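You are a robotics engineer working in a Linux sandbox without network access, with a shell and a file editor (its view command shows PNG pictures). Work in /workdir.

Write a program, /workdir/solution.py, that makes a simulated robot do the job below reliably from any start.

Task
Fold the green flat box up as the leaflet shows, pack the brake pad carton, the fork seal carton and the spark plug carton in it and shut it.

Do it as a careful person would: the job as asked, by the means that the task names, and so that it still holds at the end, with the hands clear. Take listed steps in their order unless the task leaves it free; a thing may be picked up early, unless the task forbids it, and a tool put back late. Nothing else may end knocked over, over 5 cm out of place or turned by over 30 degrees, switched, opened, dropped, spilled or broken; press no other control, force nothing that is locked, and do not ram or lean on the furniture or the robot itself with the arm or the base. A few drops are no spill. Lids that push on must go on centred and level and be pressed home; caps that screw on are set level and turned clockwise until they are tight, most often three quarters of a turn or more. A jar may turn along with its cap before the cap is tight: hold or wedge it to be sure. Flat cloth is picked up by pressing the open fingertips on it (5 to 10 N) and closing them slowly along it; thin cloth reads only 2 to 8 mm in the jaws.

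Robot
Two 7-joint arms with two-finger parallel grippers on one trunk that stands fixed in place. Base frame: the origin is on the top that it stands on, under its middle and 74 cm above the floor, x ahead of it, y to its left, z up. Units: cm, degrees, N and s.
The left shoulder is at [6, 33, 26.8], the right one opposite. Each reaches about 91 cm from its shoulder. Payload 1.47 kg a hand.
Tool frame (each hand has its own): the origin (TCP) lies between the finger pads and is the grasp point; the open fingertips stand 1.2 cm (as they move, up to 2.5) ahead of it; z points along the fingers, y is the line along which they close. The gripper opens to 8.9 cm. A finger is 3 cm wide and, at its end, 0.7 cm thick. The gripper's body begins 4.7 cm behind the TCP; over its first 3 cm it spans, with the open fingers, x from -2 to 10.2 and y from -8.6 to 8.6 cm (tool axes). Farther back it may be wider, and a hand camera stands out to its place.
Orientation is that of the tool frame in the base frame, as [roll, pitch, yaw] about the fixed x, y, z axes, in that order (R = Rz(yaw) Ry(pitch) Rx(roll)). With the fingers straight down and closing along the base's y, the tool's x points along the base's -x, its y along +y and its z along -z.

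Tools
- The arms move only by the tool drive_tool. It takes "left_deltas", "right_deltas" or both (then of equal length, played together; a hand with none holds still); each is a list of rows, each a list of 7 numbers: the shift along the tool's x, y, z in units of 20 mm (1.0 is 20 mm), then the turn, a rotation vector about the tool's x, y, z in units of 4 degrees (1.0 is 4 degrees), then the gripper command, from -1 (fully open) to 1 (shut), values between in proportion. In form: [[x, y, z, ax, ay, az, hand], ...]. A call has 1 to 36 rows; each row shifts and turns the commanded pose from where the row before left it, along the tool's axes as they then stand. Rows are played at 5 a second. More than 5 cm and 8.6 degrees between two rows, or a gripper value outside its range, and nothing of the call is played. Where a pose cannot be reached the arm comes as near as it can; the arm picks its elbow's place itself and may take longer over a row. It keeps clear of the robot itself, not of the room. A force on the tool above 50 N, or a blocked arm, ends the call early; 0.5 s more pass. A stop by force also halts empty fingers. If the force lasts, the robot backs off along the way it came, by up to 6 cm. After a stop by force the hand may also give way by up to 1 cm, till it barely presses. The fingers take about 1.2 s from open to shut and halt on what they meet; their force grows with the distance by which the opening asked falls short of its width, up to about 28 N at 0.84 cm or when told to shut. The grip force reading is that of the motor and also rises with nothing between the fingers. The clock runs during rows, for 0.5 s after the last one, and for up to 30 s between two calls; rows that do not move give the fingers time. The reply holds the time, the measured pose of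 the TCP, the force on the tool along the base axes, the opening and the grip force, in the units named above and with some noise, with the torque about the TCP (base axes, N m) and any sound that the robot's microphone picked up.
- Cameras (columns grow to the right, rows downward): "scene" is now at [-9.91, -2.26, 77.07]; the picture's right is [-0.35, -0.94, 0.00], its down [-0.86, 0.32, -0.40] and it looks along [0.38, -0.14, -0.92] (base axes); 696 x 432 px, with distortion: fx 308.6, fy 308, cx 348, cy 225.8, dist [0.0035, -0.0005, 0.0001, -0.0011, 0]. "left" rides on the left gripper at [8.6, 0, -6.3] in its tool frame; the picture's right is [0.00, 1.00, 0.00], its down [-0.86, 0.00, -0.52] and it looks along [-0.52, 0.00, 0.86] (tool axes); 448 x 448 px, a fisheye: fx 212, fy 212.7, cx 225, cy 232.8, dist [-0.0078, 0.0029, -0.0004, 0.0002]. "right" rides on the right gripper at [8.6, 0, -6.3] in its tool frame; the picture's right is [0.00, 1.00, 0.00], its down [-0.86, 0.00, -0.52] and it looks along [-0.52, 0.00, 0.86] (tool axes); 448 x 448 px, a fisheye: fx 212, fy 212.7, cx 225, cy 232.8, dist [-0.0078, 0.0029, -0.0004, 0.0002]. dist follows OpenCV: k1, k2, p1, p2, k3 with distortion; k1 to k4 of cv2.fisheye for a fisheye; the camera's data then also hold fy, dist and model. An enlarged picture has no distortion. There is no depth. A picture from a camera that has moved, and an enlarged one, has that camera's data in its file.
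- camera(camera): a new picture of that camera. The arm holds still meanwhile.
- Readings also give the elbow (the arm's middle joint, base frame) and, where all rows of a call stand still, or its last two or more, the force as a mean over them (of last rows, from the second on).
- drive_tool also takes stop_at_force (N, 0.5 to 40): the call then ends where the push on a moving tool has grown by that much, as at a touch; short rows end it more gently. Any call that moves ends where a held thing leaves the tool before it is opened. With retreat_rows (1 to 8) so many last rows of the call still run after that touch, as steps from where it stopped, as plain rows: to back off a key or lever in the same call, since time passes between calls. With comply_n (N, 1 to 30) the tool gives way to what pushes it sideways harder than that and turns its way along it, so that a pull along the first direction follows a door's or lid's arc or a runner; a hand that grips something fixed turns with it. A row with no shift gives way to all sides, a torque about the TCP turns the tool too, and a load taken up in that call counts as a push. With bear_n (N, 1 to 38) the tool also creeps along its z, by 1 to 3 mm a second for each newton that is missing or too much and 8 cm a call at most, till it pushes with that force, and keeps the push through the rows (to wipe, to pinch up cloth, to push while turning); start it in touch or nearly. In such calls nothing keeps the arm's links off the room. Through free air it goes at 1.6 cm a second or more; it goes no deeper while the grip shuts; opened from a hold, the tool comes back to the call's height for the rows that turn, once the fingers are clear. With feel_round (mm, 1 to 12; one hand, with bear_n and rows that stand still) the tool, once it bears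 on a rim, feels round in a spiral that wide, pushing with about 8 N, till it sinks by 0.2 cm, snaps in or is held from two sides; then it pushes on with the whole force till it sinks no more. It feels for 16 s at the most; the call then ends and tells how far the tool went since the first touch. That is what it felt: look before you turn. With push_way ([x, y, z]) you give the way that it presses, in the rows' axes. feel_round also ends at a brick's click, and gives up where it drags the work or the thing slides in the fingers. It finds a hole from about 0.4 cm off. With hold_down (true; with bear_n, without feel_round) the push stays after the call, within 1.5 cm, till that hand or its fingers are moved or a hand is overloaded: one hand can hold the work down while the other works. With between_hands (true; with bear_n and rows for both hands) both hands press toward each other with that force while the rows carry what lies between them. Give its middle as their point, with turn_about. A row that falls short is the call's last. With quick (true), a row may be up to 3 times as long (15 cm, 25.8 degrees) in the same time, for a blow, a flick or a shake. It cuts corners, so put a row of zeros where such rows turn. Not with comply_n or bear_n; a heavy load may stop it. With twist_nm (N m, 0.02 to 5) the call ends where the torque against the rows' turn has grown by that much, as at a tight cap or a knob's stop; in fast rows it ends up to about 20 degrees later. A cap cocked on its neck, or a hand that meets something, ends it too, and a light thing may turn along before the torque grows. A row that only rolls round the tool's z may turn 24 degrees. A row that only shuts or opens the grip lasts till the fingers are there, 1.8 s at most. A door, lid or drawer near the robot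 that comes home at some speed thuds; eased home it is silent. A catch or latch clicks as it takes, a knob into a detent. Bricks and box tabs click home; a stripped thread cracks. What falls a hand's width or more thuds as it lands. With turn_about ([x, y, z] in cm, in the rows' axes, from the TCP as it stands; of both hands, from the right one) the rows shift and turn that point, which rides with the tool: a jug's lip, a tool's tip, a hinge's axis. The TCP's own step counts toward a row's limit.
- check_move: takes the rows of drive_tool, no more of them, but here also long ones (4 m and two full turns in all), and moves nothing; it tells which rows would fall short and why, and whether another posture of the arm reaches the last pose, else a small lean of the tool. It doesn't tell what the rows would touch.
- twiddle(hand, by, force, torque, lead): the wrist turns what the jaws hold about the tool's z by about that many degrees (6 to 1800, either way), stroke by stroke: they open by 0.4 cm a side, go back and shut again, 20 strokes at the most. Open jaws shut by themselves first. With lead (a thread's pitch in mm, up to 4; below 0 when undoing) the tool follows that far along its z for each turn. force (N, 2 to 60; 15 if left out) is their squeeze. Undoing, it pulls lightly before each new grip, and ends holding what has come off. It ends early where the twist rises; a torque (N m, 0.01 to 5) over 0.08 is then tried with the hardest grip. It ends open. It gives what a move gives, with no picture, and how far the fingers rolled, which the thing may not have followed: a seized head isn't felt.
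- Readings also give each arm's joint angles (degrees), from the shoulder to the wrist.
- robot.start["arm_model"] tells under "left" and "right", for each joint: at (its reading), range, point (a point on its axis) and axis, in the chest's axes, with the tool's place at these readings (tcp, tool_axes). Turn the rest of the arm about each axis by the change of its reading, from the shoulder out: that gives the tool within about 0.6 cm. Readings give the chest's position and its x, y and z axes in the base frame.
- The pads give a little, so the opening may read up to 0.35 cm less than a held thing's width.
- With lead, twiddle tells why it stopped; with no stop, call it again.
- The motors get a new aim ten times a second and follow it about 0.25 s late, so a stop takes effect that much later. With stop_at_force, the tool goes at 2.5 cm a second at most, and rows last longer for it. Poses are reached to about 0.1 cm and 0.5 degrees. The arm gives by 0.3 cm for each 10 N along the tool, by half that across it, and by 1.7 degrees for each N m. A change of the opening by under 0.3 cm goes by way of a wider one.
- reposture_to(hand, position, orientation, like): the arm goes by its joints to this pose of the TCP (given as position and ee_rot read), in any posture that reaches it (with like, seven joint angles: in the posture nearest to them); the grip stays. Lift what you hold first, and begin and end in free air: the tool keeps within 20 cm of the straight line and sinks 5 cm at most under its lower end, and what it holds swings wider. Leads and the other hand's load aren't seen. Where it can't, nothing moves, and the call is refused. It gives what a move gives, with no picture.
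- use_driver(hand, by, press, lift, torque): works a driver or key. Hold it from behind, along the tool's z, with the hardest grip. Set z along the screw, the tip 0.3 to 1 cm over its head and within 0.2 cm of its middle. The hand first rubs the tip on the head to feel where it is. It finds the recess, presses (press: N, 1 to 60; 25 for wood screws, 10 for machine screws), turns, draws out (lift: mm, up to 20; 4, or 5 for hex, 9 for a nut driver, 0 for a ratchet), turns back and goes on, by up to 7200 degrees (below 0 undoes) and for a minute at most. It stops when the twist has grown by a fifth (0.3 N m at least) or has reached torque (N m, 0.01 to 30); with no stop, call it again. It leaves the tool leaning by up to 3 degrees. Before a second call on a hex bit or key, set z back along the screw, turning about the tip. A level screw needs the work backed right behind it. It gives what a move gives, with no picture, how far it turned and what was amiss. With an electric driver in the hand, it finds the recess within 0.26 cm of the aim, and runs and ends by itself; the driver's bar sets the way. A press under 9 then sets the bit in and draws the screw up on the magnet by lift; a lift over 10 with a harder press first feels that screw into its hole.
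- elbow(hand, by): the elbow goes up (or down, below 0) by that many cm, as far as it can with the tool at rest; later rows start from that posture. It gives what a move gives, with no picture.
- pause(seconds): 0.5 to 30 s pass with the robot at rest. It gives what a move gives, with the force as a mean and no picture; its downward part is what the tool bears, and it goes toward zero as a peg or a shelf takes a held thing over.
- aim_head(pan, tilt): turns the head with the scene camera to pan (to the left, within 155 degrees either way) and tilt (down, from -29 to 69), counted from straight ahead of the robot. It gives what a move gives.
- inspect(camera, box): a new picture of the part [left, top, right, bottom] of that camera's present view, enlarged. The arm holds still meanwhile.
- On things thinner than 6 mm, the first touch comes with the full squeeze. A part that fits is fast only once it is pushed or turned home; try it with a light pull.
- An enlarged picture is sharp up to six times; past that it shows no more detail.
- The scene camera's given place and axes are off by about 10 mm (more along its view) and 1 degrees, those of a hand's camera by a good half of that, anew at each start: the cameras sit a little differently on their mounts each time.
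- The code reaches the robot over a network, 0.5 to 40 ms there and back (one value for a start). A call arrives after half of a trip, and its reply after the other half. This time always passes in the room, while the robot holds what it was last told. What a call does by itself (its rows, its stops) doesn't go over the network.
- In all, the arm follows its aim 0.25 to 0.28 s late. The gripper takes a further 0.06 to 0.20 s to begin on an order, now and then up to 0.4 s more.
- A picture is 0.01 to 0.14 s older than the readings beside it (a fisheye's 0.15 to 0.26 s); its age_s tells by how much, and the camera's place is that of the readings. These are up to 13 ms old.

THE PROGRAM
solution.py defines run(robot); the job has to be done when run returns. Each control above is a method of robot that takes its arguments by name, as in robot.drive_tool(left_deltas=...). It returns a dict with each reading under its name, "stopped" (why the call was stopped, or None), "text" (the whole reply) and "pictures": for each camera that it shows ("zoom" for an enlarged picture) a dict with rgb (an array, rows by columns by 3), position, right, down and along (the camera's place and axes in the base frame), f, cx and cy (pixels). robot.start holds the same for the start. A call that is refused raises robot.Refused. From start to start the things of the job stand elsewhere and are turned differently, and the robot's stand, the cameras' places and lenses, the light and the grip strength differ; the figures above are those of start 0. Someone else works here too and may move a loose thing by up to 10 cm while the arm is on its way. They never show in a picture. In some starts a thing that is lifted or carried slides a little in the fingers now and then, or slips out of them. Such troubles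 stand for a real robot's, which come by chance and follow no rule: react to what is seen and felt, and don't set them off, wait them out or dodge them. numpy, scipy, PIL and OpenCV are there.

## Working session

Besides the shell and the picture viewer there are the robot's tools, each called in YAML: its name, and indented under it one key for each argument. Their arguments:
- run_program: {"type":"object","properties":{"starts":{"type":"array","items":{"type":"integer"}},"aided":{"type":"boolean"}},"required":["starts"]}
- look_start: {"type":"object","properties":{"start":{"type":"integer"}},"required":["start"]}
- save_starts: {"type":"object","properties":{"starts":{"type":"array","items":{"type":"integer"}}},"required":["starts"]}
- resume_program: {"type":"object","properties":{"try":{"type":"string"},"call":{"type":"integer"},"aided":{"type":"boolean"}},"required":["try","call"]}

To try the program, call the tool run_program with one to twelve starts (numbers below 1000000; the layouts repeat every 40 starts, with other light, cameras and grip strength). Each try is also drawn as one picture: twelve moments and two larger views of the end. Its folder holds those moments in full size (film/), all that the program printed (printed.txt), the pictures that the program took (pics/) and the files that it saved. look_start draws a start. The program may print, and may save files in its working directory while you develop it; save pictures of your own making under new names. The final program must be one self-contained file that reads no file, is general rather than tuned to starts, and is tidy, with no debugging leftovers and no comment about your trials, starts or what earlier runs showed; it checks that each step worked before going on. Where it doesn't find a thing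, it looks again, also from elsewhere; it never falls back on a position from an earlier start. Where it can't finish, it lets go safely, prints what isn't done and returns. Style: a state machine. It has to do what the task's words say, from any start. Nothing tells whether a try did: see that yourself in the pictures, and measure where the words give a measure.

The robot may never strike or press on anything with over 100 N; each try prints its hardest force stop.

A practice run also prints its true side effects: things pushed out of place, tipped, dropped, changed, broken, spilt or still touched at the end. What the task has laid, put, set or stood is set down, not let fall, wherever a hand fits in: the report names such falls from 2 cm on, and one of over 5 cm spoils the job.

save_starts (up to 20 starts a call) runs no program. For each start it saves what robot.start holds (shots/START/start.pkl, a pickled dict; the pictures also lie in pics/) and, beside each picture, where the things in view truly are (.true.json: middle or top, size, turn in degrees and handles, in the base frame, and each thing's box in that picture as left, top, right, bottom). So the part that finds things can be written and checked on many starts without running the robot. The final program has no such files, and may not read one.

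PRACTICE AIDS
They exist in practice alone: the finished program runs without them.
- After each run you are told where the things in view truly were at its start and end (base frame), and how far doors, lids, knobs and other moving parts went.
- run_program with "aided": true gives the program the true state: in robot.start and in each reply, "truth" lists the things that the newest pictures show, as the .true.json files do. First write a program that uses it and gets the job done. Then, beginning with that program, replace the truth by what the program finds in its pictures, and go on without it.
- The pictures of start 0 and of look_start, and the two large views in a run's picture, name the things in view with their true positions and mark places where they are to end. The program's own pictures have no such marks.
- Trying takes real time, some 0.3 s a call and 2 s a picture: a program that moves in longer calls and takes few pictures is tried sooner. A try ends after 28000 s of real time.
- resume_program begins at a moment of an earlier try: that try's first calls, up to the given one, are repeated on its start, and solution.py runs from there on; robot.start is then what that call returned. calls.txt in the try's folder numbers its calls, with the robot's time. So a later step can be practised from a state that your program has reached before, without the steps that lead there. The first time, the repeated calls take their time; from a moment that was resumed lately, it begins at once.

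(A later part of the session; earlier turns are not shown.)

```bash
cd /workdir; wc -l src/*.py dev/*.py; cat src/f_plan.py
```

```text
    97 src/a_head.py
   137 src/b_arm.py
   227 src/c_body.py
   370 src/d_vision.py
   475 src/e_steps.py
   179 src/f_plan.py
   521 src/g_job.py
    41 dev/b1.py
    35 dev/b2.py
    16 dev/b3.py
    24 dev/cam.py
    56 dev/devjob.py
    18 dev/e1.py
    33 dev/e2.py
    31 dev/e3.py
    44 dev/e4.py
    24 dev/e5.py
    14 dev/e6.py
     7 dev/ed.py
    81 dev/fake.py
    27 dev/g1.py
    14 dev/g2.py
     7 dev/g3.py
    27 dev/h1.py
    32 dev/kin.py
    94 dev/lib0.py
    15 dev/mkr.py
    14 dev/mont.py
     1 dev/none.py
    18 dev/p1.py
    11 dev/p2.py
     7 dev/p3.py
    17 dev/p4.py
     1 dev/plan31.py
     1 dev/plan8.py
    12 dev/plot.py
    36 dev/probe.py
    12 dev/r1.py
     9 dev/rooms.py
    10 dev/stands.py
    13 dev/t1.py
    17 dev/tplan.py
     9 dev/truth.py
    36 dev/vis.py
  2870 total
# ---------------------------------------------------------------- choosing places and postures

AMPLE = 4.      # more room than this is no better
NO_ROOM = -9.


def placed(places, pose):
    """A pose of the box frame in the base frame, for one place of the box or many."""
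    position, rotation, width = pose
    return to_base(places, position), turn(UP, np.asarray(places)[..., 2]) @ rotation, width


def reach(body, hand, poses, swivel=0.):
    """The room that an arm leaves along poses, and its postures and balls there."""
    postures, slack = body.arms[hand].follow(poses, swivel)
    widths = np.reshape([pose[2] for pose in poses], (-1,) + (1,) * (postures.ndim - 2))
    balls = body.arms[hand].balls(postures, widths)
    return np.minimum(slack, body.room.clearance(balls).min(0)), postures, balls


@dataclass
class Stance:
    """How the arms stand for a step, and the room that this leaves."""
    room: float = NO_ROOM
    worker: str = None
    variant: float = None
    posture: np.ndarray = None
    hold: np.ndarray = None
    hold_posture: np.ndarray = None


def stances(body, step, places, swivels=(0.,)):
    """The roomiest stance for a step at each place of the box."""
    best, room = [Stance()] * len(places), np.full(len(places), NO_ROOM)
    spot = None if step.hold is None else to_base(places, step.hold)
    for worker, variant, swivel in itertools.product(HANDS, step.variants, swivels):
        held = len(step.keys(variant))
        keys = [placed(places, pose) for pose in step.keys(variant) + [pair[0] for pair in step.pairs(variant)]]
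        far = np.array([norm((position - body.arms[worker].foot)[:, :2]) for position, _, _ in keys])
        near = np.flatnonzero((room < AMPLE) & (far.max(0) < 82) & (far.min(0) > 14))
        if not len(near):
            continue
        free, postures, balls = reach(body, worker, [(key[0][near], key[1][near], key[2]) for key in keys], swivel)
        if spot is None:
            for i, k in zip(near, range(len(near))):
                if free[k] > room[i]:
                    room[i], best[i] = free[k], Stance(free[k], worker, variant, postures[0, k])
            continue
        for rotation in step.holding(places, body.arms[OTHER[worker]].foot):
            ks = np.flatnonzero((free > np.maximum(room[near], -1)) & (room[near] < AMPLE))
            if not len(ks):
                break
            where = near[ks]
            poses = [fingers_at(spot[where] + UP * height, rotation[where]) for height in (CLEAR, 0)]
            poses += [placed(places[where], pair[1]) for pair in step.pairs(variant)]
            left, holding, hold_balls = reach(body, OTHER[worker], poses, swivel)
            hand = from_base(places[where, None], hold_balls[1, :, 4:len(HAND_BALLS)])
            rim = (distances(hand, RIM) - HAND_BALLS[4:, 3:4]).min((-1, -2))
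            mine, its = [0, *range(len(keys))], [0] + [1] * held + list(range(2, len(poses)))
            gap = gap_between(balls[mine][:, ks], hold_balls[its])
            left = np.min([left, free[ks], 2 * rim + 2, gap[0] - 2, gap.min(0) + 1], 0)
            for j in np.flatnonzero(left > room[where]):
                room[where[j]] = left[j]
                best[where[j]] = Stance(left[j], worker, variant, postures[0, ks[j]], rotation[where[j]], holding[0, j])
    return best


def footing(room, outline, places, pressed=()):
    """How well the card lies at places: clear of everything, and on the table where it is pressed."""
    def spread(points):
        return to_base(places[:, None], np.array(points))
    pressed = [(x, y, 0) for x in (-7, 7) for y in (-6, 12)] + list(pressed)
    return np.min([room.distance(spread(outline)).min(1) + 1.5, room.inside(spread(outline)).min(1) + 14,
                   room.inside(spread(pressed)).min(1)], 0)


class Chart:
    """Places of the box on a grid: how well each step can be done at each, and the ways between them."""
    move_cost = 40.

    def __init__(self, body, yaw):
        self.body = body
        axes = np.arange(9, 70, 3.), np.arange(-69, 70, 3.), yaw + np.arange(-180, 180, 10.)
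        self.places = np.stack(np.meshgrid(*axes, indexing='ij'), -1).reshape(-1, 3)
        self.index = np.arange(len(self.places)).reshape([len(axis) for axis in axes])
        self.far = np.array([norm(self.places[:, :2] - arm.foot[:2]) for arm in body.arms.values()])
        self.footings = [footing(body.room, outline, self.places) for outline, _ in STAGES]
        self.costs = {step: self.rate(step, outline, free)
                      for (outline, steps), free in zip(STAGES, self.footings) for step in steps}

    def rate(self, step, outline, free):
        """The cost of doing a step at each place; every other place of the grid is looked at."""
        fit = np.flatnonzero((free > 1) & (self.far.max(0) < 95) & (np.indices(self.index.shape).sum(0).ravel() % 2 == 0))
        room = np.minimum(step_footing(self.body.room, step, outline, self.places[fit]), AMPLE)
        fit, room = fit[room > 1], room[room > 1]
        room = np.minimum(room, [stance.room for stance in stances(self.body, step, self.places[fit])])
        cost = np.full(len(self.places), np.inf)
        cost[fit] = np.where(room > 0, 8 * (AMPLE - room) ** 2, np.inf)
        return cost

    def links(self, stage, turning):
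        """Neighbouring places (from, to) and the cost of sliding the card between them."""
        toll = 1 + 4 * np.maximum(3 - self.footings[stage], 0) ** 2 + np.maximum(self.far.min(0) - 62, 0) ** 2
        index = self.index
        pairs = [(index[1:], index[:-1], 3), (index[:, 1:], index[:, :-1], 3),
                 (index[1:, 1:], index[:-1, :-1], 4.2), (index[1:, :-1], index[:-1, 1:], 4.2)]
        pairs += [(index, np.roll(index, 1, 2), 3)] * turning
        a, b, length = (np.concatenate([np.broadcast_to(pair[i], pair[0].shape).ravel() for pair in pairs]) for i in range(3))
        return np.r_[a, b], np.r_[b, a], np.tile(length * (toll[a] + toll[b]) / 4, 2)

    def near(self, place, distance, angle):
        return (norm(self.places[:, :2] - place[:2]) < distance) & (np.abs(wrap(self.places[:, 2] - place[2])) < angle)

    def shun(self, step, place):
        """Make a place, where a step has given trouble, less inviting for it."""
        self.costs[step] = self.costs[step] + 25 * self.near(place, 7, 25)

    def plan(self, done, place):
        """The steps that remain, each with the places that lead to the one where it is done."""
        count = len(self.places)
        off = norm(self.places[:, :2] - place[:2]) + np.abs(wrap(self.places[:, 2] - place[2])) / 3
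        start = np.where(self.near(place, 2.8, 6) | (off == off.min()), off, np.inf)
        states, trail = {frozenset(done): start}, {}
        for stage, (_, steps) in enumerate(STAGES):
            for _ in set(steps) - set(done):
                following = {}
                for state, cost in states.items():
                    a, b, length = self.links(stage, bool(state))
                    seeds = np.flatnonzero(np.isfinite(cost))
                    graph = sparse.csr_matrix((np.r_[length, cost[seeds] + self.move_cost],
                                               (np.r_[a, np.full(len(seeds), count)], np.r_[b, seeds])), (count + 1,) * 2)
                    moved, before = (part[:count] for part in dijkstra(graph, indices=count, return_predecessors=True))
                    for step in (step for step in steps if step not in state):
                        total = np.minimum(cost, moved) + self.costs[step]
                        trail.setdefault(state | {step}, []).append((total, step, cost <= moved, before))
                        following[state | {step}] = np.minimum(following.get(state | {step}, np.inf), total)
                states = following
        (state, cost), = states.items()
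        if not np.isfinite(cost.min()):
            raise Trouble('there is no place on the table where the arms can do all the steps')
        plan, at = [], cost.argmin()
        while state in trail:
            _, step, stayed, before = min(trail[state], key=lambda option: option[0][at])
            way = [at]
            while not stayed[at] and before[way[0]] != count:
                way.insert(0, before[way[0]])
            plan.insert(0, (step, self.places[way]))
            state, at = state - {step}, way[0]
        return plan


def step_footing(room, step, outline, places):
    pressed = list(step.grounded) + ([] if step.hold is None else [step.hold])
    return footing(room, outline, places, pressed)


def stepped(corners):
    """Places, close together, along straight moves between places."""
    way = [corners[0]]
    for corner in corners[1:]:
        change = np.r_[corner[:2] - way[-1][:2], wrap(corner[2] - way[-1][2])]
        count = int(max(norm(change[:2]) / 1.5, abs(change[2]) / 4)) + 1
        way += list(way[-1] + np.outer(np.arange(1, count + 1) / count, change))
    return np.array(way)


def straightened(room, outline, corners):
    """A way through places that leaves out the corners that it can."""
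    kept, i = [corners[0]], 0
    while i < len(corners) - 1:
        for j in range(len(corners) - 1, i, -1):
            least = min(footing(room, outline, np.array(corners[i:j + 1])).min(), 3)
            if footing(room, outline, stepped([corners[i], corners[j]])).min() > least - 0.3:
                break
        kept.append(corners[j])
        i = j
    return stepped(kept)
```

```bash
cd /workdir; cat src/g_job.py
```

```text
# ---------------------------------------------------------------- the job

LEANS = 0, 22, 40   # of a hand that holds a carton; the last one does not fit into the box


@dataclass(eq=False)
class Carton:
    name: str
    colour: str
    size: tuple             # length, width and height
    berth: tuple            # where it goes on the box's floor, lengthwise along X
    place: np.ndarray = None
    boxed: bool = False     # it lies on the box's floor
    packed: bool = False

    @property
    def symmetry(self):
        return 90 if self.size[0] == self.size[1] else 180

    def grasp(self, level, lean):
        """The pose that holds the carton across its width, in its own frame."""
        return fingers_at(vec(0, 0, level + 0.45 + 1.5 * sin(lean)), attitude(0, lean, 180), self.size[1])

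    def outline(self):
        length, width, _ = self.size
        return to_base(self.place, mirrored([(length / 2, -width / 2), (length / 2, width / 2)], 0))


@dataclass
class Carriage:
    """How a carton is taken somewhere: the grasp, and the arm's postures above and at both ends."""
    hand: str
    lean: float
    turned: float
    start: np.ndarray
    goal: np.ndarray
    end: np.ndarray
    level: float


class Job:
    """A state machine: each state is a method that gives the next one."""
    patience = 14   # so many things may go wrong

    def __init__(self, robot):
        self.body = Body(robot)
        self.eyes = Eyes(self.body)
        self.card = self.eyes.card
        self.cartons = [Carton('fork seal carton', 'blue', (5., 5., 2.), (-4.7, 2.)),
                        Carton('spark plug carton', 'yellow', (8.8, 2.5, 2.3), (3.2, 3.8)),
                        Carton('brake pad carton', 'red', (7.8, 5., 2.2), (2.7, -2.1))]
        self.chart = self.agenda = self.stance = self.held = self.load = None
        self.slack, self.done, self.failed, self.rounds = np.zeros(3), [], [], 0

    @property
    def place(self):
        return self.card.place

    @property
    def step(self):
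        return self.agenda[0][0] if self.agenda else None

    def run(self):
        state = self.survey
        while state:
            try:
                state = state()
            except (Trouble, self.body.robot.Refused) as trouble:
                print(f'{state.__name__}: {trouble}')
                self.failed.append(self.step)
                if state == self.finish:
                    return
                state = self.recover if self.chart and len(self.failed) <= self.patience else self.finish

    # ------------------------------------------------------------ states

    def survey(self):
        """Find the card, the table and the cartons, and chart where the steps can be done."""
        body, found = self.body, False
        for again, views in enumerate(self.lookouts()):
            found = self.eyes.find_card(views, anywhere=True) or found
            body.room = body.room or find_room(views, [arm.foot for arm in body.arms.values()], self.card)
            if found and all([carton.place is not None or self.find(carton, views, again) for carton in self.cartons]):
                self.chart = Chart(body, self.place[2])
                return self.plan
        raise Trouble('the box and the three cartons are not all to be seen')

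    def plan(self):
        self.rounds += 1
        if len(self.done) == len(STEPS) or self.rounds > 100:
            return self.finish
        self.agenda = self.chart.plan(self.done, self.place)
        step, way = self.agenda[0]
        if self.in_the_way():
            return self.clear_way
        if len(way) == 1 and self.choose(step).room > -0.5:
            return self.calibrate if 'left' in self.eyes.doubts else self.fold if step.result else self.pack
        if len(way) == 1 and norm(way[0, :2] - self.place[:2]) < 1 and abs(wrap(way[0, 2] - self.place[2])) < 3:
            self.chart.shun(step, way[0])
            return self.plan
        return self.slide

    def clear_way(self):
        """Set a carton aside that lies where the card is going to be."""
        self.let_go()
        self.park(self.in_the_way()[0])
        return self.plan

    def slide(self):
        """Slide the card to where the next step is done: under shut fingers while flat, later by a side."""
        self.let_go()
        step, corners = self.agenda[0]
        body = self.body
        if not self.done:
            corners = np.c_[corners[:, :2], np.full(len(corners), self.place[2])]
        outline = outline_before(step)
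        hand, grip, postures, count = self.best_grip(straightened(body.room, outline, [self.place, *corners]))
        body.enter(hand, postures)
        if self.moved([hand]):
            return self.plan
        way = straightened(body.room, outline, [self.place, *corners])[:count]
        poses = [placed(place, grip) for place in way]
        if self.done:
            body.move(hand, [(poses[0][0] + UP * 4, poses[0][1], 3.5)])
            body.move(hand, [(*poses[0][:2], 3.5)], 0.5, stop_at_force=8)
            body.move(hand, [poses[0]])
            body.move(hand, poses, 2)
        else:
            self.bear_on(hand, poses[0], 11)
            for leg in np.array_split(np.diff(way, axis=0), len(way) // 8 + 1):
                body.shift(hand, leg.sum(0) * [1, 1, 0], 1.2)
                body.press(hand, [(-UP, 11)])
        self.card.place = way[-1]
        self.let_go()
        self.moved([hand])
        return self.plan

    def calibrate(self):
        """Look at the card from all round, to learn how the cameras sit on the hands."""
        views = []
        for hand in HANDS:
            spins = sorted((-110, 0, 110), reverse=self.body.joints(hand)[6] > 0)
            for spin, spot in zip(spins, ((-7, 0, 0), (0, 17, 0), (7, 0, 0))):
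                if self.hover(hand, to_base(self.place, vec(*spot)), spin):
                    views += self.eyes.views([hand])
        if len(views) < 2 or self.eyes.fit_card(views, self.place, self.card.angles, rough=True) < 0.7:
            raise Trouble('the pictures of the card do not agree')
        for hand in HANDS:
            del self.eyes.doubts[hand]
        return self.plan

    def fold(self):
        """Do the next step of the leaflet."""
        step = self.step
        if not self.stay_for(step):
            self.let_go()
            self.stance = stance = self.choose(step)
            holder = OTHER[stance.worker]
            self.body.travel({holder: stance.hold_posture, stance.worker: stance.posture})
            if self.moved(HANDS):
                return self.plan
            if step.needs_hold(self.card.angles):
                self.bear_on(holder, fingers_at(to_base(self.place, step.hold), stance.hold), step.weight,
                             -step.brace * heading(self.place[2] + step.away))
                self.held = holder, step.hold
        if self.moved(HANDS):
            self.let_go()
            return self.plan
        self.slack = np.zeros(3)
        step.perform(self)
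        return self.check

    def check(self):
        """Measure the folds that the step has left, from elsewhere if they are hard to see."""
        step, angles = self.step, self.card.angles
        angles.update(step.result)
        if not (self.measure(self.eyes.views(HANDS)) or self.measure(self.eyes.overview())):
            self.let_go()
            any(self.measure(views) for views in self.lookouts())
        for name, angle in step.result.items():
            if self.card.angles[name] < angle - 16 - 4 * self.failed.count(step):
                raise Trouble(f'the {name} stands at only {self.card.angles[name]:.0f} degrees')
        self.done.append(step)
        return self.plan

    def pack(self):
        self.let_go()
        for carton in self.cartons:
            if not carton.packed:
                carriage = self.carriage(carton, self.berths(carton, self.place), 0, CARD)
                if carriage:
                    self.transfer(carton, carriage)
                else:
                    self.park(carton)
                return self.plan
        self.done.append(self.step)
        return self.plan

    def recover(self):
        """Let go, and find out how things stand."""
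        self.let_go()
        if self.step and self.top() < 12:
            self.chart.shun(self.step, self.agenda[0][1][-1])
        found, missing = False, [carton for carton in self.cartons if not carton.packed]
        for again, views in enumerate(self.lookouts()):
            found = self.measure(views, anywhere=True) or found
            missing = [carton for carton in missing if not self.find(carton, views, again)]
            if found and not missing:
                break
        return self.plan

    def finish(self):
        for step in STEPS:
            if step not in self.done:
                print('not done:', step.name)
        self.let_go()
        if self.body.room:
            self.body.travel({hand: self.body.aside(hand, self.body.joints(OTHER[hand])[None])[0] for hand in HANDS})
        return None

    # ------------------------------------------------------------ looking

    def top(self):
        return np.concatenate(self.card.solids())[:, 2].max()

    def lookouts(self):
        """Views of the whole table: with the arms where they are, and then drawn back to different sides."""
        body = self.body
        yield self.eyes.panorama()
        for share in (0.8, 0.15, 0.5):
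            try:
                body.travel({hand: body.refuges(hand)[int(share * len(body.refuges(hand)))] for hand in HANDS})
            except Trouble:
                continue
            yield self.eyes.panorama()

    def moved(self, hands):
        """Look at the card; tells if it is not where it was thought to be."""
        known = self.place
        if not (self.eyes.find_card(self.eyes.views(hands)) or self.eyes.find_card(self.eyes.overview())):
            raise Trouble('the box is not where it was')
        return norm(self.place[:2] - known[:2]) > 2 or abs(wrap(self.place[2] - known[2])) > 5

    def measure(self, views, anywhere=False):
        """Find the card and the folds that the step in hand changes; tells if the views show both."""
        shapes = self.step.shapes() if self.step else []
        if shapes:
            self.card.gauge(views, shapes)
        clear = self.eyes.find_card(views, anywhere) and (not shapes or self.card.gauge(views, shapes))
        self.body.level = max(5.5, self.top() + 0.3)
        return clear

    def find(self, carton, views, again):
        """Search for a carton where it was, round the box, and anywhere; tells if it was found."""
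        areas = [(carton.place, 14, 0.55 - 0.08 * again), (self.place, 55, 0.62 - 0.07 * again), (vec(25, 0), 90, 0.8)]
        return any(self.spot(carton, views, *area) for area in areas if area[0] is not None)

    def spot(self, carton, views, centre, reach, needed):
        place, sureness = find_carton(views, carton, centre, reach, CARD * carton.boxed)
        if sureness > needed:
            if carton.place is not None:
                place[2] = carton.place[2] + wrap((place[2] - carton.place[2]) * 360 / carton.symmetry) * carton.symmetry / 360
            carton.place = place
            carton.boxed = (np.abs(from_base(self.place, place * [1, 1, 0])[:2]) < [SIDE_X, WALL_Y]).all()
        return sureness > needed

    def hover(self, hand, target, spin):
        """Bring a hand's camera over a point, with the last joint at an angle; tells if there was a way."""
        body, arm = self.body, self.body.arms[hand]
        shares, swings = (part.ravel() for part in np.meshgrid((0, 0.1, 0.2, 0.3, 0.4, -0.2), (0, 12, -12, 25, -25)))
        spots = arm.foot + spun((target - arm.foot) * (1 - shares[:, None]), swings) + 21 * UP
        (postures,), slack = arm.follow([(spots, attitude(azimuth(spots - arm.foot)))])
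        postures[:, 6] = spin
        fit = np.minimum(slack, body.room.clearance(body.balls(hand, postures), body.level)) > 2
        for posture in postures[fit][norm(spots[fit] - target).argsort()][:9:4]:
            try:
                body.enter(hand, posture[None])
                return True
            except Trouble:
                continue
        return False

    # ------------------------------------------------------------ hands on the card

    def choose(self, step):
        return stances(self.body, step, self.place[None], (0., 25., -25.))[0]

    def stay_for(self, step):
        """Bring the working hand to the next step while the other keeps its hold, if there is room for that."""
        if not self.held or norm(self.held[1] - step.hold) > 5.1:
            return False
        body, holder = self.body, self.held[0]
        worker, best = OTHER[holder], Stance()
        for variant, swivel in itertools.product(step.variants, (0., 25., -25.)):
            room, postures, balls = reach(body, worker, [placed(self.place, pose) for pose in step.keys(variant)], swivel)
            room = min(room, gap_between(balls, body.balls(holder, body.joints(holder))).min() + 1)
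            if room > best.room:
                best = Stance(room, worker, variant, postures[0])
        route = best.room > 2 and body.route(worker, body.joints(worker), best.posture, body.joints(holder))
        if not route:
            return False
        for posture in route:
            body.swing(worker, posture)
        self.stance = best
        return self.weigh(holder, step.weight, -step.brace * heading(self.place[2] + step.away))

    def steady(self, step):
        """Within a step: renew the hold, and see where the card has got to."""
        if not self.weigh(self.held[0], step.weight, -step.brace * heading(self.place[2] + step.away)):
            raise Trouble('the hold on the card is lost')
        self.measure(self.eyes.views(HANDS))

    def bear_on(self, hand, pose, force, brace=np.zeros(2)):
        """Set shut fingers on the card and press it on the table, pushing aside with no more than the brace."""
        position, rotation, _ = pose
        position = position + UP * (np.abs(rotation[2, :2]) @ [1.5, TIP])
        self.body.move(hand, [(position + UP * CLEAR, rotation, 0.), (position + UP * 6, None, None)])
        self.body.move(hand, [(position + UP * 0.6, None, None)], 0.5, stop_at_force=8)
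        self.body.shift(hand, self.body.lag(hand) - 1.1 * UP, 0.2)
        if not self.weigh(hand, force, brace):
            raise Trouble('the card is not where it was seen')

    def weigh(self, hand, force, brace):
        self.body.press(hand, [(-UP, force), (heading(0.), brace[0]), (heading(90.), brace[1])])
        return self.body.force(hand)[2] > 0.7 * force

    def let_go(self):
        body = self.body
        if self.load:
            try:
                self.deliver()
            except Trouble:
                if self.load:
                    self.set_down()
        for hand in sorted(HANDS, key=lambda hand: bool(self.held) and hand == self.held[0]):
            if body.opening(hand) > body.width[hand] + 0.15:
                body.move(hand, [(None, None, min(OPEN, body.opening(hand) + 3))])
            body.rise(hand)
        self.held = None

    def approach(self, poses, step=3.):
        """Bring the working hand through free air, and note by how much it falls short there."""
        self.work(poses, step)
        self.slack = self.body.lag(self.stance.worker)

    def work(self, poses, step=1.):
        """Move the working hand through poses of the box frame."""
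        poses = [placed(self.place, pose) for pose in poses]
        self.body.move(self.stance.worker, [(position + self.slack, *rest) for position, *rest in poses], step)

    def tip(self):
        """The middle between the working hand's fingertips, in the box frame."""
        position, rotation = self.body.pose(self.stance.worker)
        return from_base(self.place, position + rotation[:, 2] * finger_length(self.body.opening(self.stance.worker)))

    def best_grip(self, way):
        """The hand, grip and posture that take the card farthest along a way, and how far that is."""
        best = (0, 0), None
        for hand, arm in self.body.arms.items():
            if self.done:
                sides = [np.sign(step.crease[0]) for step in STAGES[0][1] if step in self.done]
                grips = [fingers_at(vec(side * (SIDE_X + 0.2), y, 2.6), attitude(towards, lean, 180))
                         for side in sides for y in (3, -3) for towards in (90, -90) for lean in (0, 25)]
            else:
                inward = azimuth(arm.foot - way[0] * [1, 1, 0]) - way[0][2]
                grips = [fingers_at(vec(0, 6, CARD), attitude(inward, lean, camera))
                         for lean in (0, 25) for camera in (180, 90, -90)]
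            for grip in grips:
                poses = [placed(way[0], (grip[0] + UP * CLEAR, *grip[1:]))] + [placed(place, grip) for place in way[::2]]
                start = arm.guess(*poses[0][:2])
                rooms, postures = [], []
                for pose in poses:
                    (start,), slack = arm.follow([pose], q=start)
                    postures.append(start)
                    rooms.append(min(slack, self.body.room.clearance(arm.balls(start))))
                    if rooms[-1] < 0.5:
                        break
                count = len(way) if rooms[-1] >= 0.5 else 2 * len(rooms) - 5
                merit = count, min(min(rooms), AMPLE) - abs(postures[0][6] - self.body.joints(hand)[6]) / 200
                if count > 1 and merit > best[0]:
                    best = merit, (hand, grip, np.array(postures), count + 4 * (count == len(way)))
        if best[1] is None:
            raise Trouble('no arm can slide the box on')
        return best[1]

    # ------------------------------------------------------------ cartons

    def swept(self):
        """Points of the table that the card, or a hand beside it, is going to pass over."""
        points, place = [], self.place
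        for step, corners in self.agenda:
            outline = outline_before(step)
            way = straightened(self.body.room, outline, [place, *corners])
            points.append(to_base(way[::2, None], np.r_[outline, outline * 0.6, outline * 0.2]).reshape(-1, 3))
            points.append(to_base(way[-1], np.array([position - back * rotation[:, 2] for variant in step.variants
                                                     for position, rotation, _ in step.keys(variant) for back in (-3, 6)])))
            place = corners[-1]
        return np.concatenate(points)[:, :2]

    def in_the_way(self):
        swept = self.swept()
        return [carton for carton in self.cartons if not carton.packed and distances(carton.outline()[:, :2], swept).min() < 3]

    def grasp_room(self, hand, carton, places, level, lean):
        """The room that an arm has to hold a carton at places, and its postures above and at them."""
        position, rotation, width = placed(places, carton.grasp(level, lean))
        room, postures, _ = reach(self.body, hand, [(position + UP * CLEAR, rotation, width), (position, rotation, width)])
        return np.minimum(room, AMPLE) - lean / 20, postures

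    def berths(self, carton, place):
        """The two ways in which a carton can lie at its berth."""
        spot = to_base(place, vec(*carton.berth, 0))
        return np.array([[*spot[:2], place[2] + flip] for flip in (0, 180)])

    def parking(self, carton):
        """Free places for a carton, and their costs: near it and in reach of an arm that can pack it, if possible."""
        room, box = self.body.room, next(corners[-1] for step, corners in self.agenda if not step.result)
        spots = np.stack(np.meshgrid(np.arange(12, 76, 3.), np.arange(-90, 91, 3.), [0.]), -1).reshape(-1, 3)
        others = np.array([other.place[:2] for other in self.cartons if other is not carton])
        free = np.min([room.inside(spots) - 5, room.distance(spots + UP) - 8,
                       distances(spots[:, :2], self.swept()).min(1) - 8, distances(spots[:, :2], others).min(1) - 12], 0)
        costs = norm(spots[:, :2] - carton.place[:2]) / 60 + np.maximum(2 - free, 0) / 2
        chosen = np.flatnonzero((free > -1) & (np.min([norm(spots - foot) for foot in room.feet], 0) < 72))
        places = np.concatenate([spots[chosen] + [0, 0, yaw] for yaw in range(0, 360, 45)])
        later = np.full(len(places), NO_ROOM)
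        for hand, lean in itertools.product(HANDS, LEANS[:2]):
            inside = self.grasp_room(hand, carton, self.berths(carton, box), CARD, lean)[0].max()
            if inside > 0:
                here = self.grasp_room(hand, carton, places, 0, lean)[0]
                later = np.maximum(later, np.minimum(inside, np.maximum(here, np.roll(here, len(places) // 2))))
        return places, np.tile(costs[chosen], 8) + np.clip(2.5 - later, 0, 3) + 3 * (later < 0)

    def carriage(self, carton, goals, costs, level):
        """The best way to take a carton to one of the goals, or None."""
        others = np.concatenate([other.outline() for other in self.cartons if other is not carton])[:, :2]
        places = carton.place + np.outer(np.arange(0, 360, carton.symmetry), UP)
        fingers = to_base(places[:, None], np.outer([-1, 1], [0, carton.size[1] / 2 + 1.5, 0]))[..., :2]
        spare = 2 * distances(fingers, others).min((1, 2)) - 2
        best, merit = None, -np.inf
        for hand, lean in itertools.product(HANDS, LEANS[:2] if level or carton.boxed else LEANS):
            picks, starts = self.grasp_room(hand, carton, places, CARD * carton.boxed, lean)
            i = np.minimum(picks, spare).argmax()
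            if picks[i] < -1:
                continue
            drops, ends = self.grasp_room(hand, carton, goals, level, lean)
            merits = np.where(drops > -0.5, (np.minimum(picks[i], spare[i]) + drops) / 2 - costs, -np.inf)
            k = merits.argmax()
            if merits[k] > merit:
                best, merit = Carriage(hand, lean, places[i, 2] - carton.place[2], starts[:, i], goals[k], ends[:, k], level), merits[k]
        return best

    def park(self, carton):
        places, costs = self.parking(carton)
        carriage = len(places) and self.carriage(carton, places, costs, 0.)
        if not carriage:
            raise Trouble(f'no arm can set the {carton.name} aside')
        self.transfer(carton, carriage)

    def transfer(self, carton, carriage):
        """Pick a carton up and set it down, unless it has been moved since it was seen."""
        body, hand, width = self.body, carriage.hand, carton.size[1]
        body.enter(hand, np.r_[carriage.start, carriage.end])
        gap = 1.4 if carton.boxed else 2.8
        for height, allowed in ((3.5, 3), (0.6, 1.5)):
            known = carton.place
            if not self.spot(carton, self.eyes.views([hand]), known, 13, 0.2):
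                raise Trouble(f'the {carton.name} is not where it was')
            if norm(carton.place[:2] - known[:2]) > allowed or abs(carton.place[2] - known[2]) > 20:
                return
            position, rotation, _ = placed(carton.place + carriage.turned * UP, carton.grasp(CARD * carton.boxed, carriage.lean))
            body.move(hand, [(position + UP * 6, rotation, width + gap)] * (height > 3))
            body.move(hand, [(position + UP * height, rotation, None)], 0.5, stop_at_force=8)
        body.move(hand, [(position + body.lag(hand), None, width + 1.4), (None, None, 0.)], carrying=True)
        if abs(body.opening(hand) - width) > 0.7:
            raise Trouble(f'the {carton.name} is not in the fingers')
        self.load = carton, carriage
        self.deliver()

    def still_holding(self):
        carton, carriage = self.load
        self.body.call('pause', seconds=1)
        if self.body.opening(carriage.hand) < carton.size[1] - 0.7:
            self.load = None
            carton.place = np.r_[self.body.pose(carriage.hand)[0][:2], carton.place[2]]
            raise Trouble(f'the {carton.name} has slipped out')

    def deliver(self):
        """Take the carton that a hand holds to its goal, and see that it gets there."""
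        (carton, carriage), body = self.load, self.body
        hand, goal, grasp = carriage.hand, carriage.goal, carton.grasp(carriage.level, carriage.lean)
        self.still_holding()
        body.rise(hand, carrying=True)
        body.travel({hand: carriage.end[0]})
        self.still_holding()
        if carriage.level:
            self.moved([hand])
            goal = min(self.berths(carton, self.place), key=lambda berth: abs(wrap(berth[2] - goal[2])))
        position, rotation, _ = placed(goal, grasp)
        body.move(hand, [(position + UP * 7, rotation, None)], carrying=True)
        seen, sureness = find_carton(self.eyes.views([hand]), carton, goal, 3, carriage.level + 7)
        slid = (sureness > 0.2) * heading(goal[2]) * (heading(goal[2])[:2] @ (seen - goal)[:2])
        body.move(hand, [(position - slid + body.lag(hand) + UP * 5, None, None)], carrying=True)
        self.set_down()
        carton.place, carton.boxed = goal, bool(carriage.level)
        if not self.spot(carton, self.eyes.views([hand]), goal, 6, 0.2) or norm((carton.place - goal) * [1, 1, 0.07]) > 1.8:
            raise Trouble(f'the {carton.name} does not lie where it was set down')
        carton.packed = bool(carriage.level)

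    def set_down(self):
        """Lower the carton that a hand holds until it stands, and let go of it."""
        (carton, carriage), body = self.load, self.body
        hand = carriage.hand
        lowest = carton.grasp(carriage.level, carriage.lean)[0][2] - 0.3
        body.touch(hand, min(lowest + 1.8 - body.pose(hand)[0][2], 0) * UP, 4, 0.5) or body.touch(hand, -1.8 * UP, 4)
        body.move(hand, [(None, None, carton.size[1] + 0.8), (None, None, None)])
        self.load = None
        body.rise(hand)


def run(robot):
    Job(robot).run()
```

```bash
cd /workdir; cat src/a_head.py src/b_arm.py
```

```text
"""Fold a flat mailer box, pack three cartons in it and shut it, with two arms.

Units are cm, degrees and N. The box frame has its origin under the middle of the box's floor,
Y towards the lid and X to the right of that.
"""
import itertools
import re
from dataclasses import dataclass

import cv2
import numpy as np
from scipy import ndimage, optimize, sparse
from scipy.sparse.csgraph import dijkstra
from scipy.spatial.transform import Rotation

HANDS = ('left', 'right')
OTHER = {'left': 'right', 'right': 'left'}
UP = np.array([0., 0., 1.])


class Trouble(Exception):
    """A step did not work."""


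# ---------------------------------------------------------------- geometry

def vec(*values):
    return np.array(values, float)


def norm(v):
    return np.sqrt(np.einsum('...i,...i', v, v))


def sin(degrees):
    return np.sin(np.radians(degrees))


def cos(degrees):
    return np.cos(np.radians(degrees))


def wrap(degrees):
    return (degrees + 180) % 360 - 180


def heading(degrees):
    """The level unit vector with that azimuth."""
    return np.stack([cos(degrees), sin(degrees), np.zeros_like(degrees, float)], -1)


def azimuth(v):
    return np.degrees(np.arctan2(v[..., 1], v[..., 0]))


def turn(axis, degrees):
    """Rotation matrices about one unit axis."""
    x, y, z = axis
    k = np.array([[0, -z, y], [z, 0, -x], [-y, x, 0]])
    degrees = np.asarray(degrees, float)[..., None, None]
    return np.eye(3) + sin(degrees) * k + (1 - cos(degrees)) * (k @ k)


def spun(points, degrees):
    """Points turned about the vertical."""
    x, y, z = np.moveaxis(points, -1, 0)
    return np.stack(np.broadcast_arrays(cos(degrees) * x - sin(degrees) * y, sin(degrees) * x + cos(degrees) * y, z), -1)


def to_base(place, points):
    """Points of the frame that stands at place (x, y, yaw), in the base frame."""
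    place = np.asarray(place, float)
    return spun(points, place[..., 2]) + place * [1, 1, 0]


def from_base(place, points):
    place = np.asarray(place, float)
    return spun(points - place * [1, 1, 0], -place[..., 2])


def attitude(towards, lean=0., camera=0.):
    """Fingers down, the hand's body leaning towards an azimuth, its camera so far round from that."""
    return turn(UP, towards) @ turn([0, 1, 0], lean) @ turn(UP, camera) @ np.diag([1., -1., -1.])


def along(corners, spacing=3.):
    """Points along a line through corners."""
    corners = np.array(corners, float)
    return np.concatenate([np.linspace(a, b, int(norm(b - a) / spacing) + 1, endpoint=False)
                           for a, b in zip(corners, corners[1:])] + [corners[-1:]])


def beyond(a, b):
    """The signed distance from a square corner, of points that lie so far outside its two sides."""
    return np.sqrt(np.maximum(a, 0) ** 2 + np.maximum(b, 0) ** 2) + np.minimum(np.maximum(a, b), 0)


# ---------------------------------------------------------------- arms and what stands in their way

OPEN = 8.9
TIP = 0.65      # thickness of a fingertip
HAND_BALLS = np.array([  # x, y, z in the tool frame, radius, and share in the opening; the first four are the fingers
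    [0, 0, 0.9, 1.6, 0.5], [0, 0, 0.9, 1.6, -0.5], [0, 0, -1.8, 1.9, 0.5], [0, 0, -1.8, 1.9, -0.5],
    [0, 2, -4, 1.9, 0.45], [0, -2, -4, 1.9, -0.45], [0, 3.2, -7.5, 2.8, 0.2], [0, -3.2, -7.5, 2.8, -0.2],
    [7.8, 0, -7.8, 3.2, 0], [3.5, 0, -9, 3.5, 0], [-3.5, 0, -12, 3.2, 0], [0, 0, -13, 5, 0], [0, 0, -19, 5, 0],
    [0, 0, -24.7, 5.5, 0]])
ARM_RADII = np.r_[HAND_BALLS[:, 3], 7, 7, 5.5, 6.5, 10, 7, 7, 10]


def finger_length(width):
    """How far the fingertips stand ahead of the TCP."""
    return np.sqrt(30.25 - (width / 2 - 0.9) ** 2) - 2.98


class Arm:
    """Kinematics of one arm, for many postures at once."""

    def __init__(self, start, hand):
        model = start['arm_model'][hand]
        axes, chest = np.array(start['chest axes']).T, np.array(start['chest position'])
        self.zero = np.array(model['at'])
        self.low, self.high = np.array(model['range']).T
        self.points = np.array(model['point']) @ axes.T + chest
        self.axes = np.array(model['axis']) @ axes.T
        self.axes /= norm(self.axes)[:, None]
        self.tcp = axes @ model['tcp'] + chest
        self.tool = Rotation.from_matrix(axes @ np.array(model['tool_axes']).T).as_matrix()
        self.foot = self.points[0] * [1, 1, 0]
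        self.sense = np.sign(self.axes[0, 2])

    def frames(self, q):
        """The tool's position and axes, and a point and the axis of each joint."""
        q = np.asarray(q, float)
        rotation, shift, points, axes = np.broadcast_to(np.eye(3), q.shape[:-1] + (3, 3)), 0., [], []
        for i in range(7):
            points.append(rotation @ self.points[i] + shift)
            axes.append(rotation @ self.axes[i])
            rotation = rotation @ turn(self.axes[i], q[..., i] - self.zero[i])
            shift = points[-1] - rotation @ self.points[i]
        return rotation @ self.tcp + shift, rotation @ self.tool, np.stack(points, -2), np.stack(axes, -2)

    def guess(self, position, rotation, swivel=0.):
        """An elbow-up posture that roughly suits a pose."""
        reach = position - 20 * rotation[..., 2] - self.foot
        q = np.zeros(reach.shape[:-1] + (7,)) + [0, 20, swivel, 105, 0, 55, 0]
        q[..., 0] = self.sense * azimuth(reach) - swivel
        _, tool, _, axes = self.frames(q)
        q[..., 6] = np.degrees(np.arctan2((np.cross(tool[..., 0], rotation[..., 0]) * axes[..., 6, :]).sum(-1),
                                          (tool[..., 0] * rotation[..., 0]).sum(-1)))
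        return q

    def solve(self, position, rotation, q, rounds=10):
        """The posture next to q that reaches a pose, and by how much it misses."""
        for i in range(rounds + 1):
            at, tool, points, axes = self.frames(q)
            error = np.concatenate([position - at, 12.5 * np.cross(tool, rotation, axis=-2).sum(-1)], -1)
            if i == rounds or norm(error).max() < 0.01:
                return q, norm(error)
            error *= np.minimum(1, 15 / (norm(error) + 1e-9))[..., None]
            slope = np.concatenate([np.cross(axes, at[..., None, :] - points), 25 * axes], -1)
            push = np.linalg.solve(slope.swapaxes(-1, -2) @ slope + 3 * np.eye(6), error[..., None])
            q = q + np.degrees(slope @ push)[..., 0]

    def follow(self, poses, swivel=0., q=None):
        """Postures along a run of poses (first axis), and the least slack that they leave."""
        fresh = q is None
        q = self.guess(*poses[0][:2], swivel) if fresh else q
        postures, slack = [], np.inf
        for position, rotation, *_ in poses:
            q, miss = self.solve(position, rotation, q, 6 if postures else 10)
            if not postures and fresh:
                q = np.concatenate([q[..., :6], wrap(q[..., 6:])], -1)
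            limits = np.minimum(q - self.low, self.high - q).min(-1) - 4
            stretched = np.minimum(q[..., 3] - 42, q[..., 5] - 6)      # elbow and wrist stay bent
            slack = np.minimum(slack, np.where(miss < 0.3, np.minimum(limits, stretched) / 3, -10 - miss))
            postures.append(q)
        return np.array(postures), slack

    def balls(self, q, width=0.):
        """Middles of the balls (ARM_RADII) that enclose the hand and the arm."""
        at, tool, points, axes = self.frames(q)
        shoulder, upper, elbow, wrist = (points[..., i, :] for i in (1, 2, 3, 5))
        links = [wrist - back * self.sense * axes[..., 4, :] for back in (0, 9, 18, 27)] + [elbow]
        links += [upper + share * (shoulder - upper) for share in (0.33, 0.67, 1)]
        spread = np.multiply.outer(width, np.outer(HAND_BALLS[:, 4], [0, 1, 0]))
        hand = at[..., None, :] + (HAND_BALLS[:, :3] + spread) @ tool.swapaxes(-1, -2)
        return np.concatenate([hand, np.stack(links, -2)], -2)


def distances(points, others):
    """The distance of each point from each of the others."""
    squares = (points ** 2).sum(-1)[..., None] + (others ** 2).sum(-1)[..., None, :] - 2 * points @ others.swapaxes(-1, -2)
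    return np.sqrt(np.maximum(squares, 0))


def gap_between(balls, others):
    return (distances(balls, others) - ARM_RADII[:, None] - ARM_RADII).min((-1, -2))


@dataclass
class Room:
    """The table and the leaflet, in a frame whose Y runs towards the wall."""
    yaw: float
    low: np.ndarray         # the table's corners
    high: np.ndarray
    leaflet: np.ndarray     # its place in the base frame
    feet: list              # where the arms stand

    def inside(self, points):
        """How far within the table's edge the points lie."""
        x, y, _ = np.moveaxis(spun(points, -self.yaw), -1, 0)
        return -beyond(np.maximum(self.low[0] - x, x - self.high[0]), np.maximum(self.low[1] - y, y - self.high[1]))

    def distance(self, points):
        """Distance from the wall with its window sill, the leaflet, the mast and the arms' feet."""
        x, y, z = np.moveaxis(points, -1, 0)
        wall = self.high[1] - points @ heading(self.yaw + 90.)
        sill = beyond(wall - 6.5, np.abs(z - 37.5) - 8.5)
        across, deep, _ = np.moveaxis(from_base(self.leaflet, points), -1, 0)
        leaflet = beyond(np.abs(across) - 21, np.maximum(0.45 * z - 0.89 * (deep + 9.6), z - 26.5))
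        pole = np.hypot(0.965 * x + 0.26 * np.maximum(z - 8, 0), y) - 2.5
        plate = beyond(beyond(np.abs(x + 2.5) - 9.5, np.abs(y) - 3), np.abs(z - 9.2) - 1.3)
        feet = [beyond(np.hypot(x - foot[0], y - foot[1]) - 6.4, z - 20) for foot in self.feet]
        return np.min([wall, sill, leaflet, pole, plate, beyond(np.hypot(x, y) - 4.8, z - 8), *feet], 0)

    def clearance(self, balls, level=0.):
        """The room that an arm leaves; all but the fingers keep above the level."""
        free = (self.distance(balls[..., :-2, :]) - ARM_RADII[:-2]).min(-1)
        own, other = (norm(balls[..., :-7, :] - balls[..., -1:, :] * [1, side, 1]) - ARM_RADII[:-7] - ARM_RADII[-1]
                      for side in (1, -1))      # the two shoulders
        above = balls[..., 4:, 2] - ARM_RADII[4:] - level + 3
        return np.min([free, own.min(-1) + 2, other.min(-1) - 2.5, above.min(-1)], 0)
```

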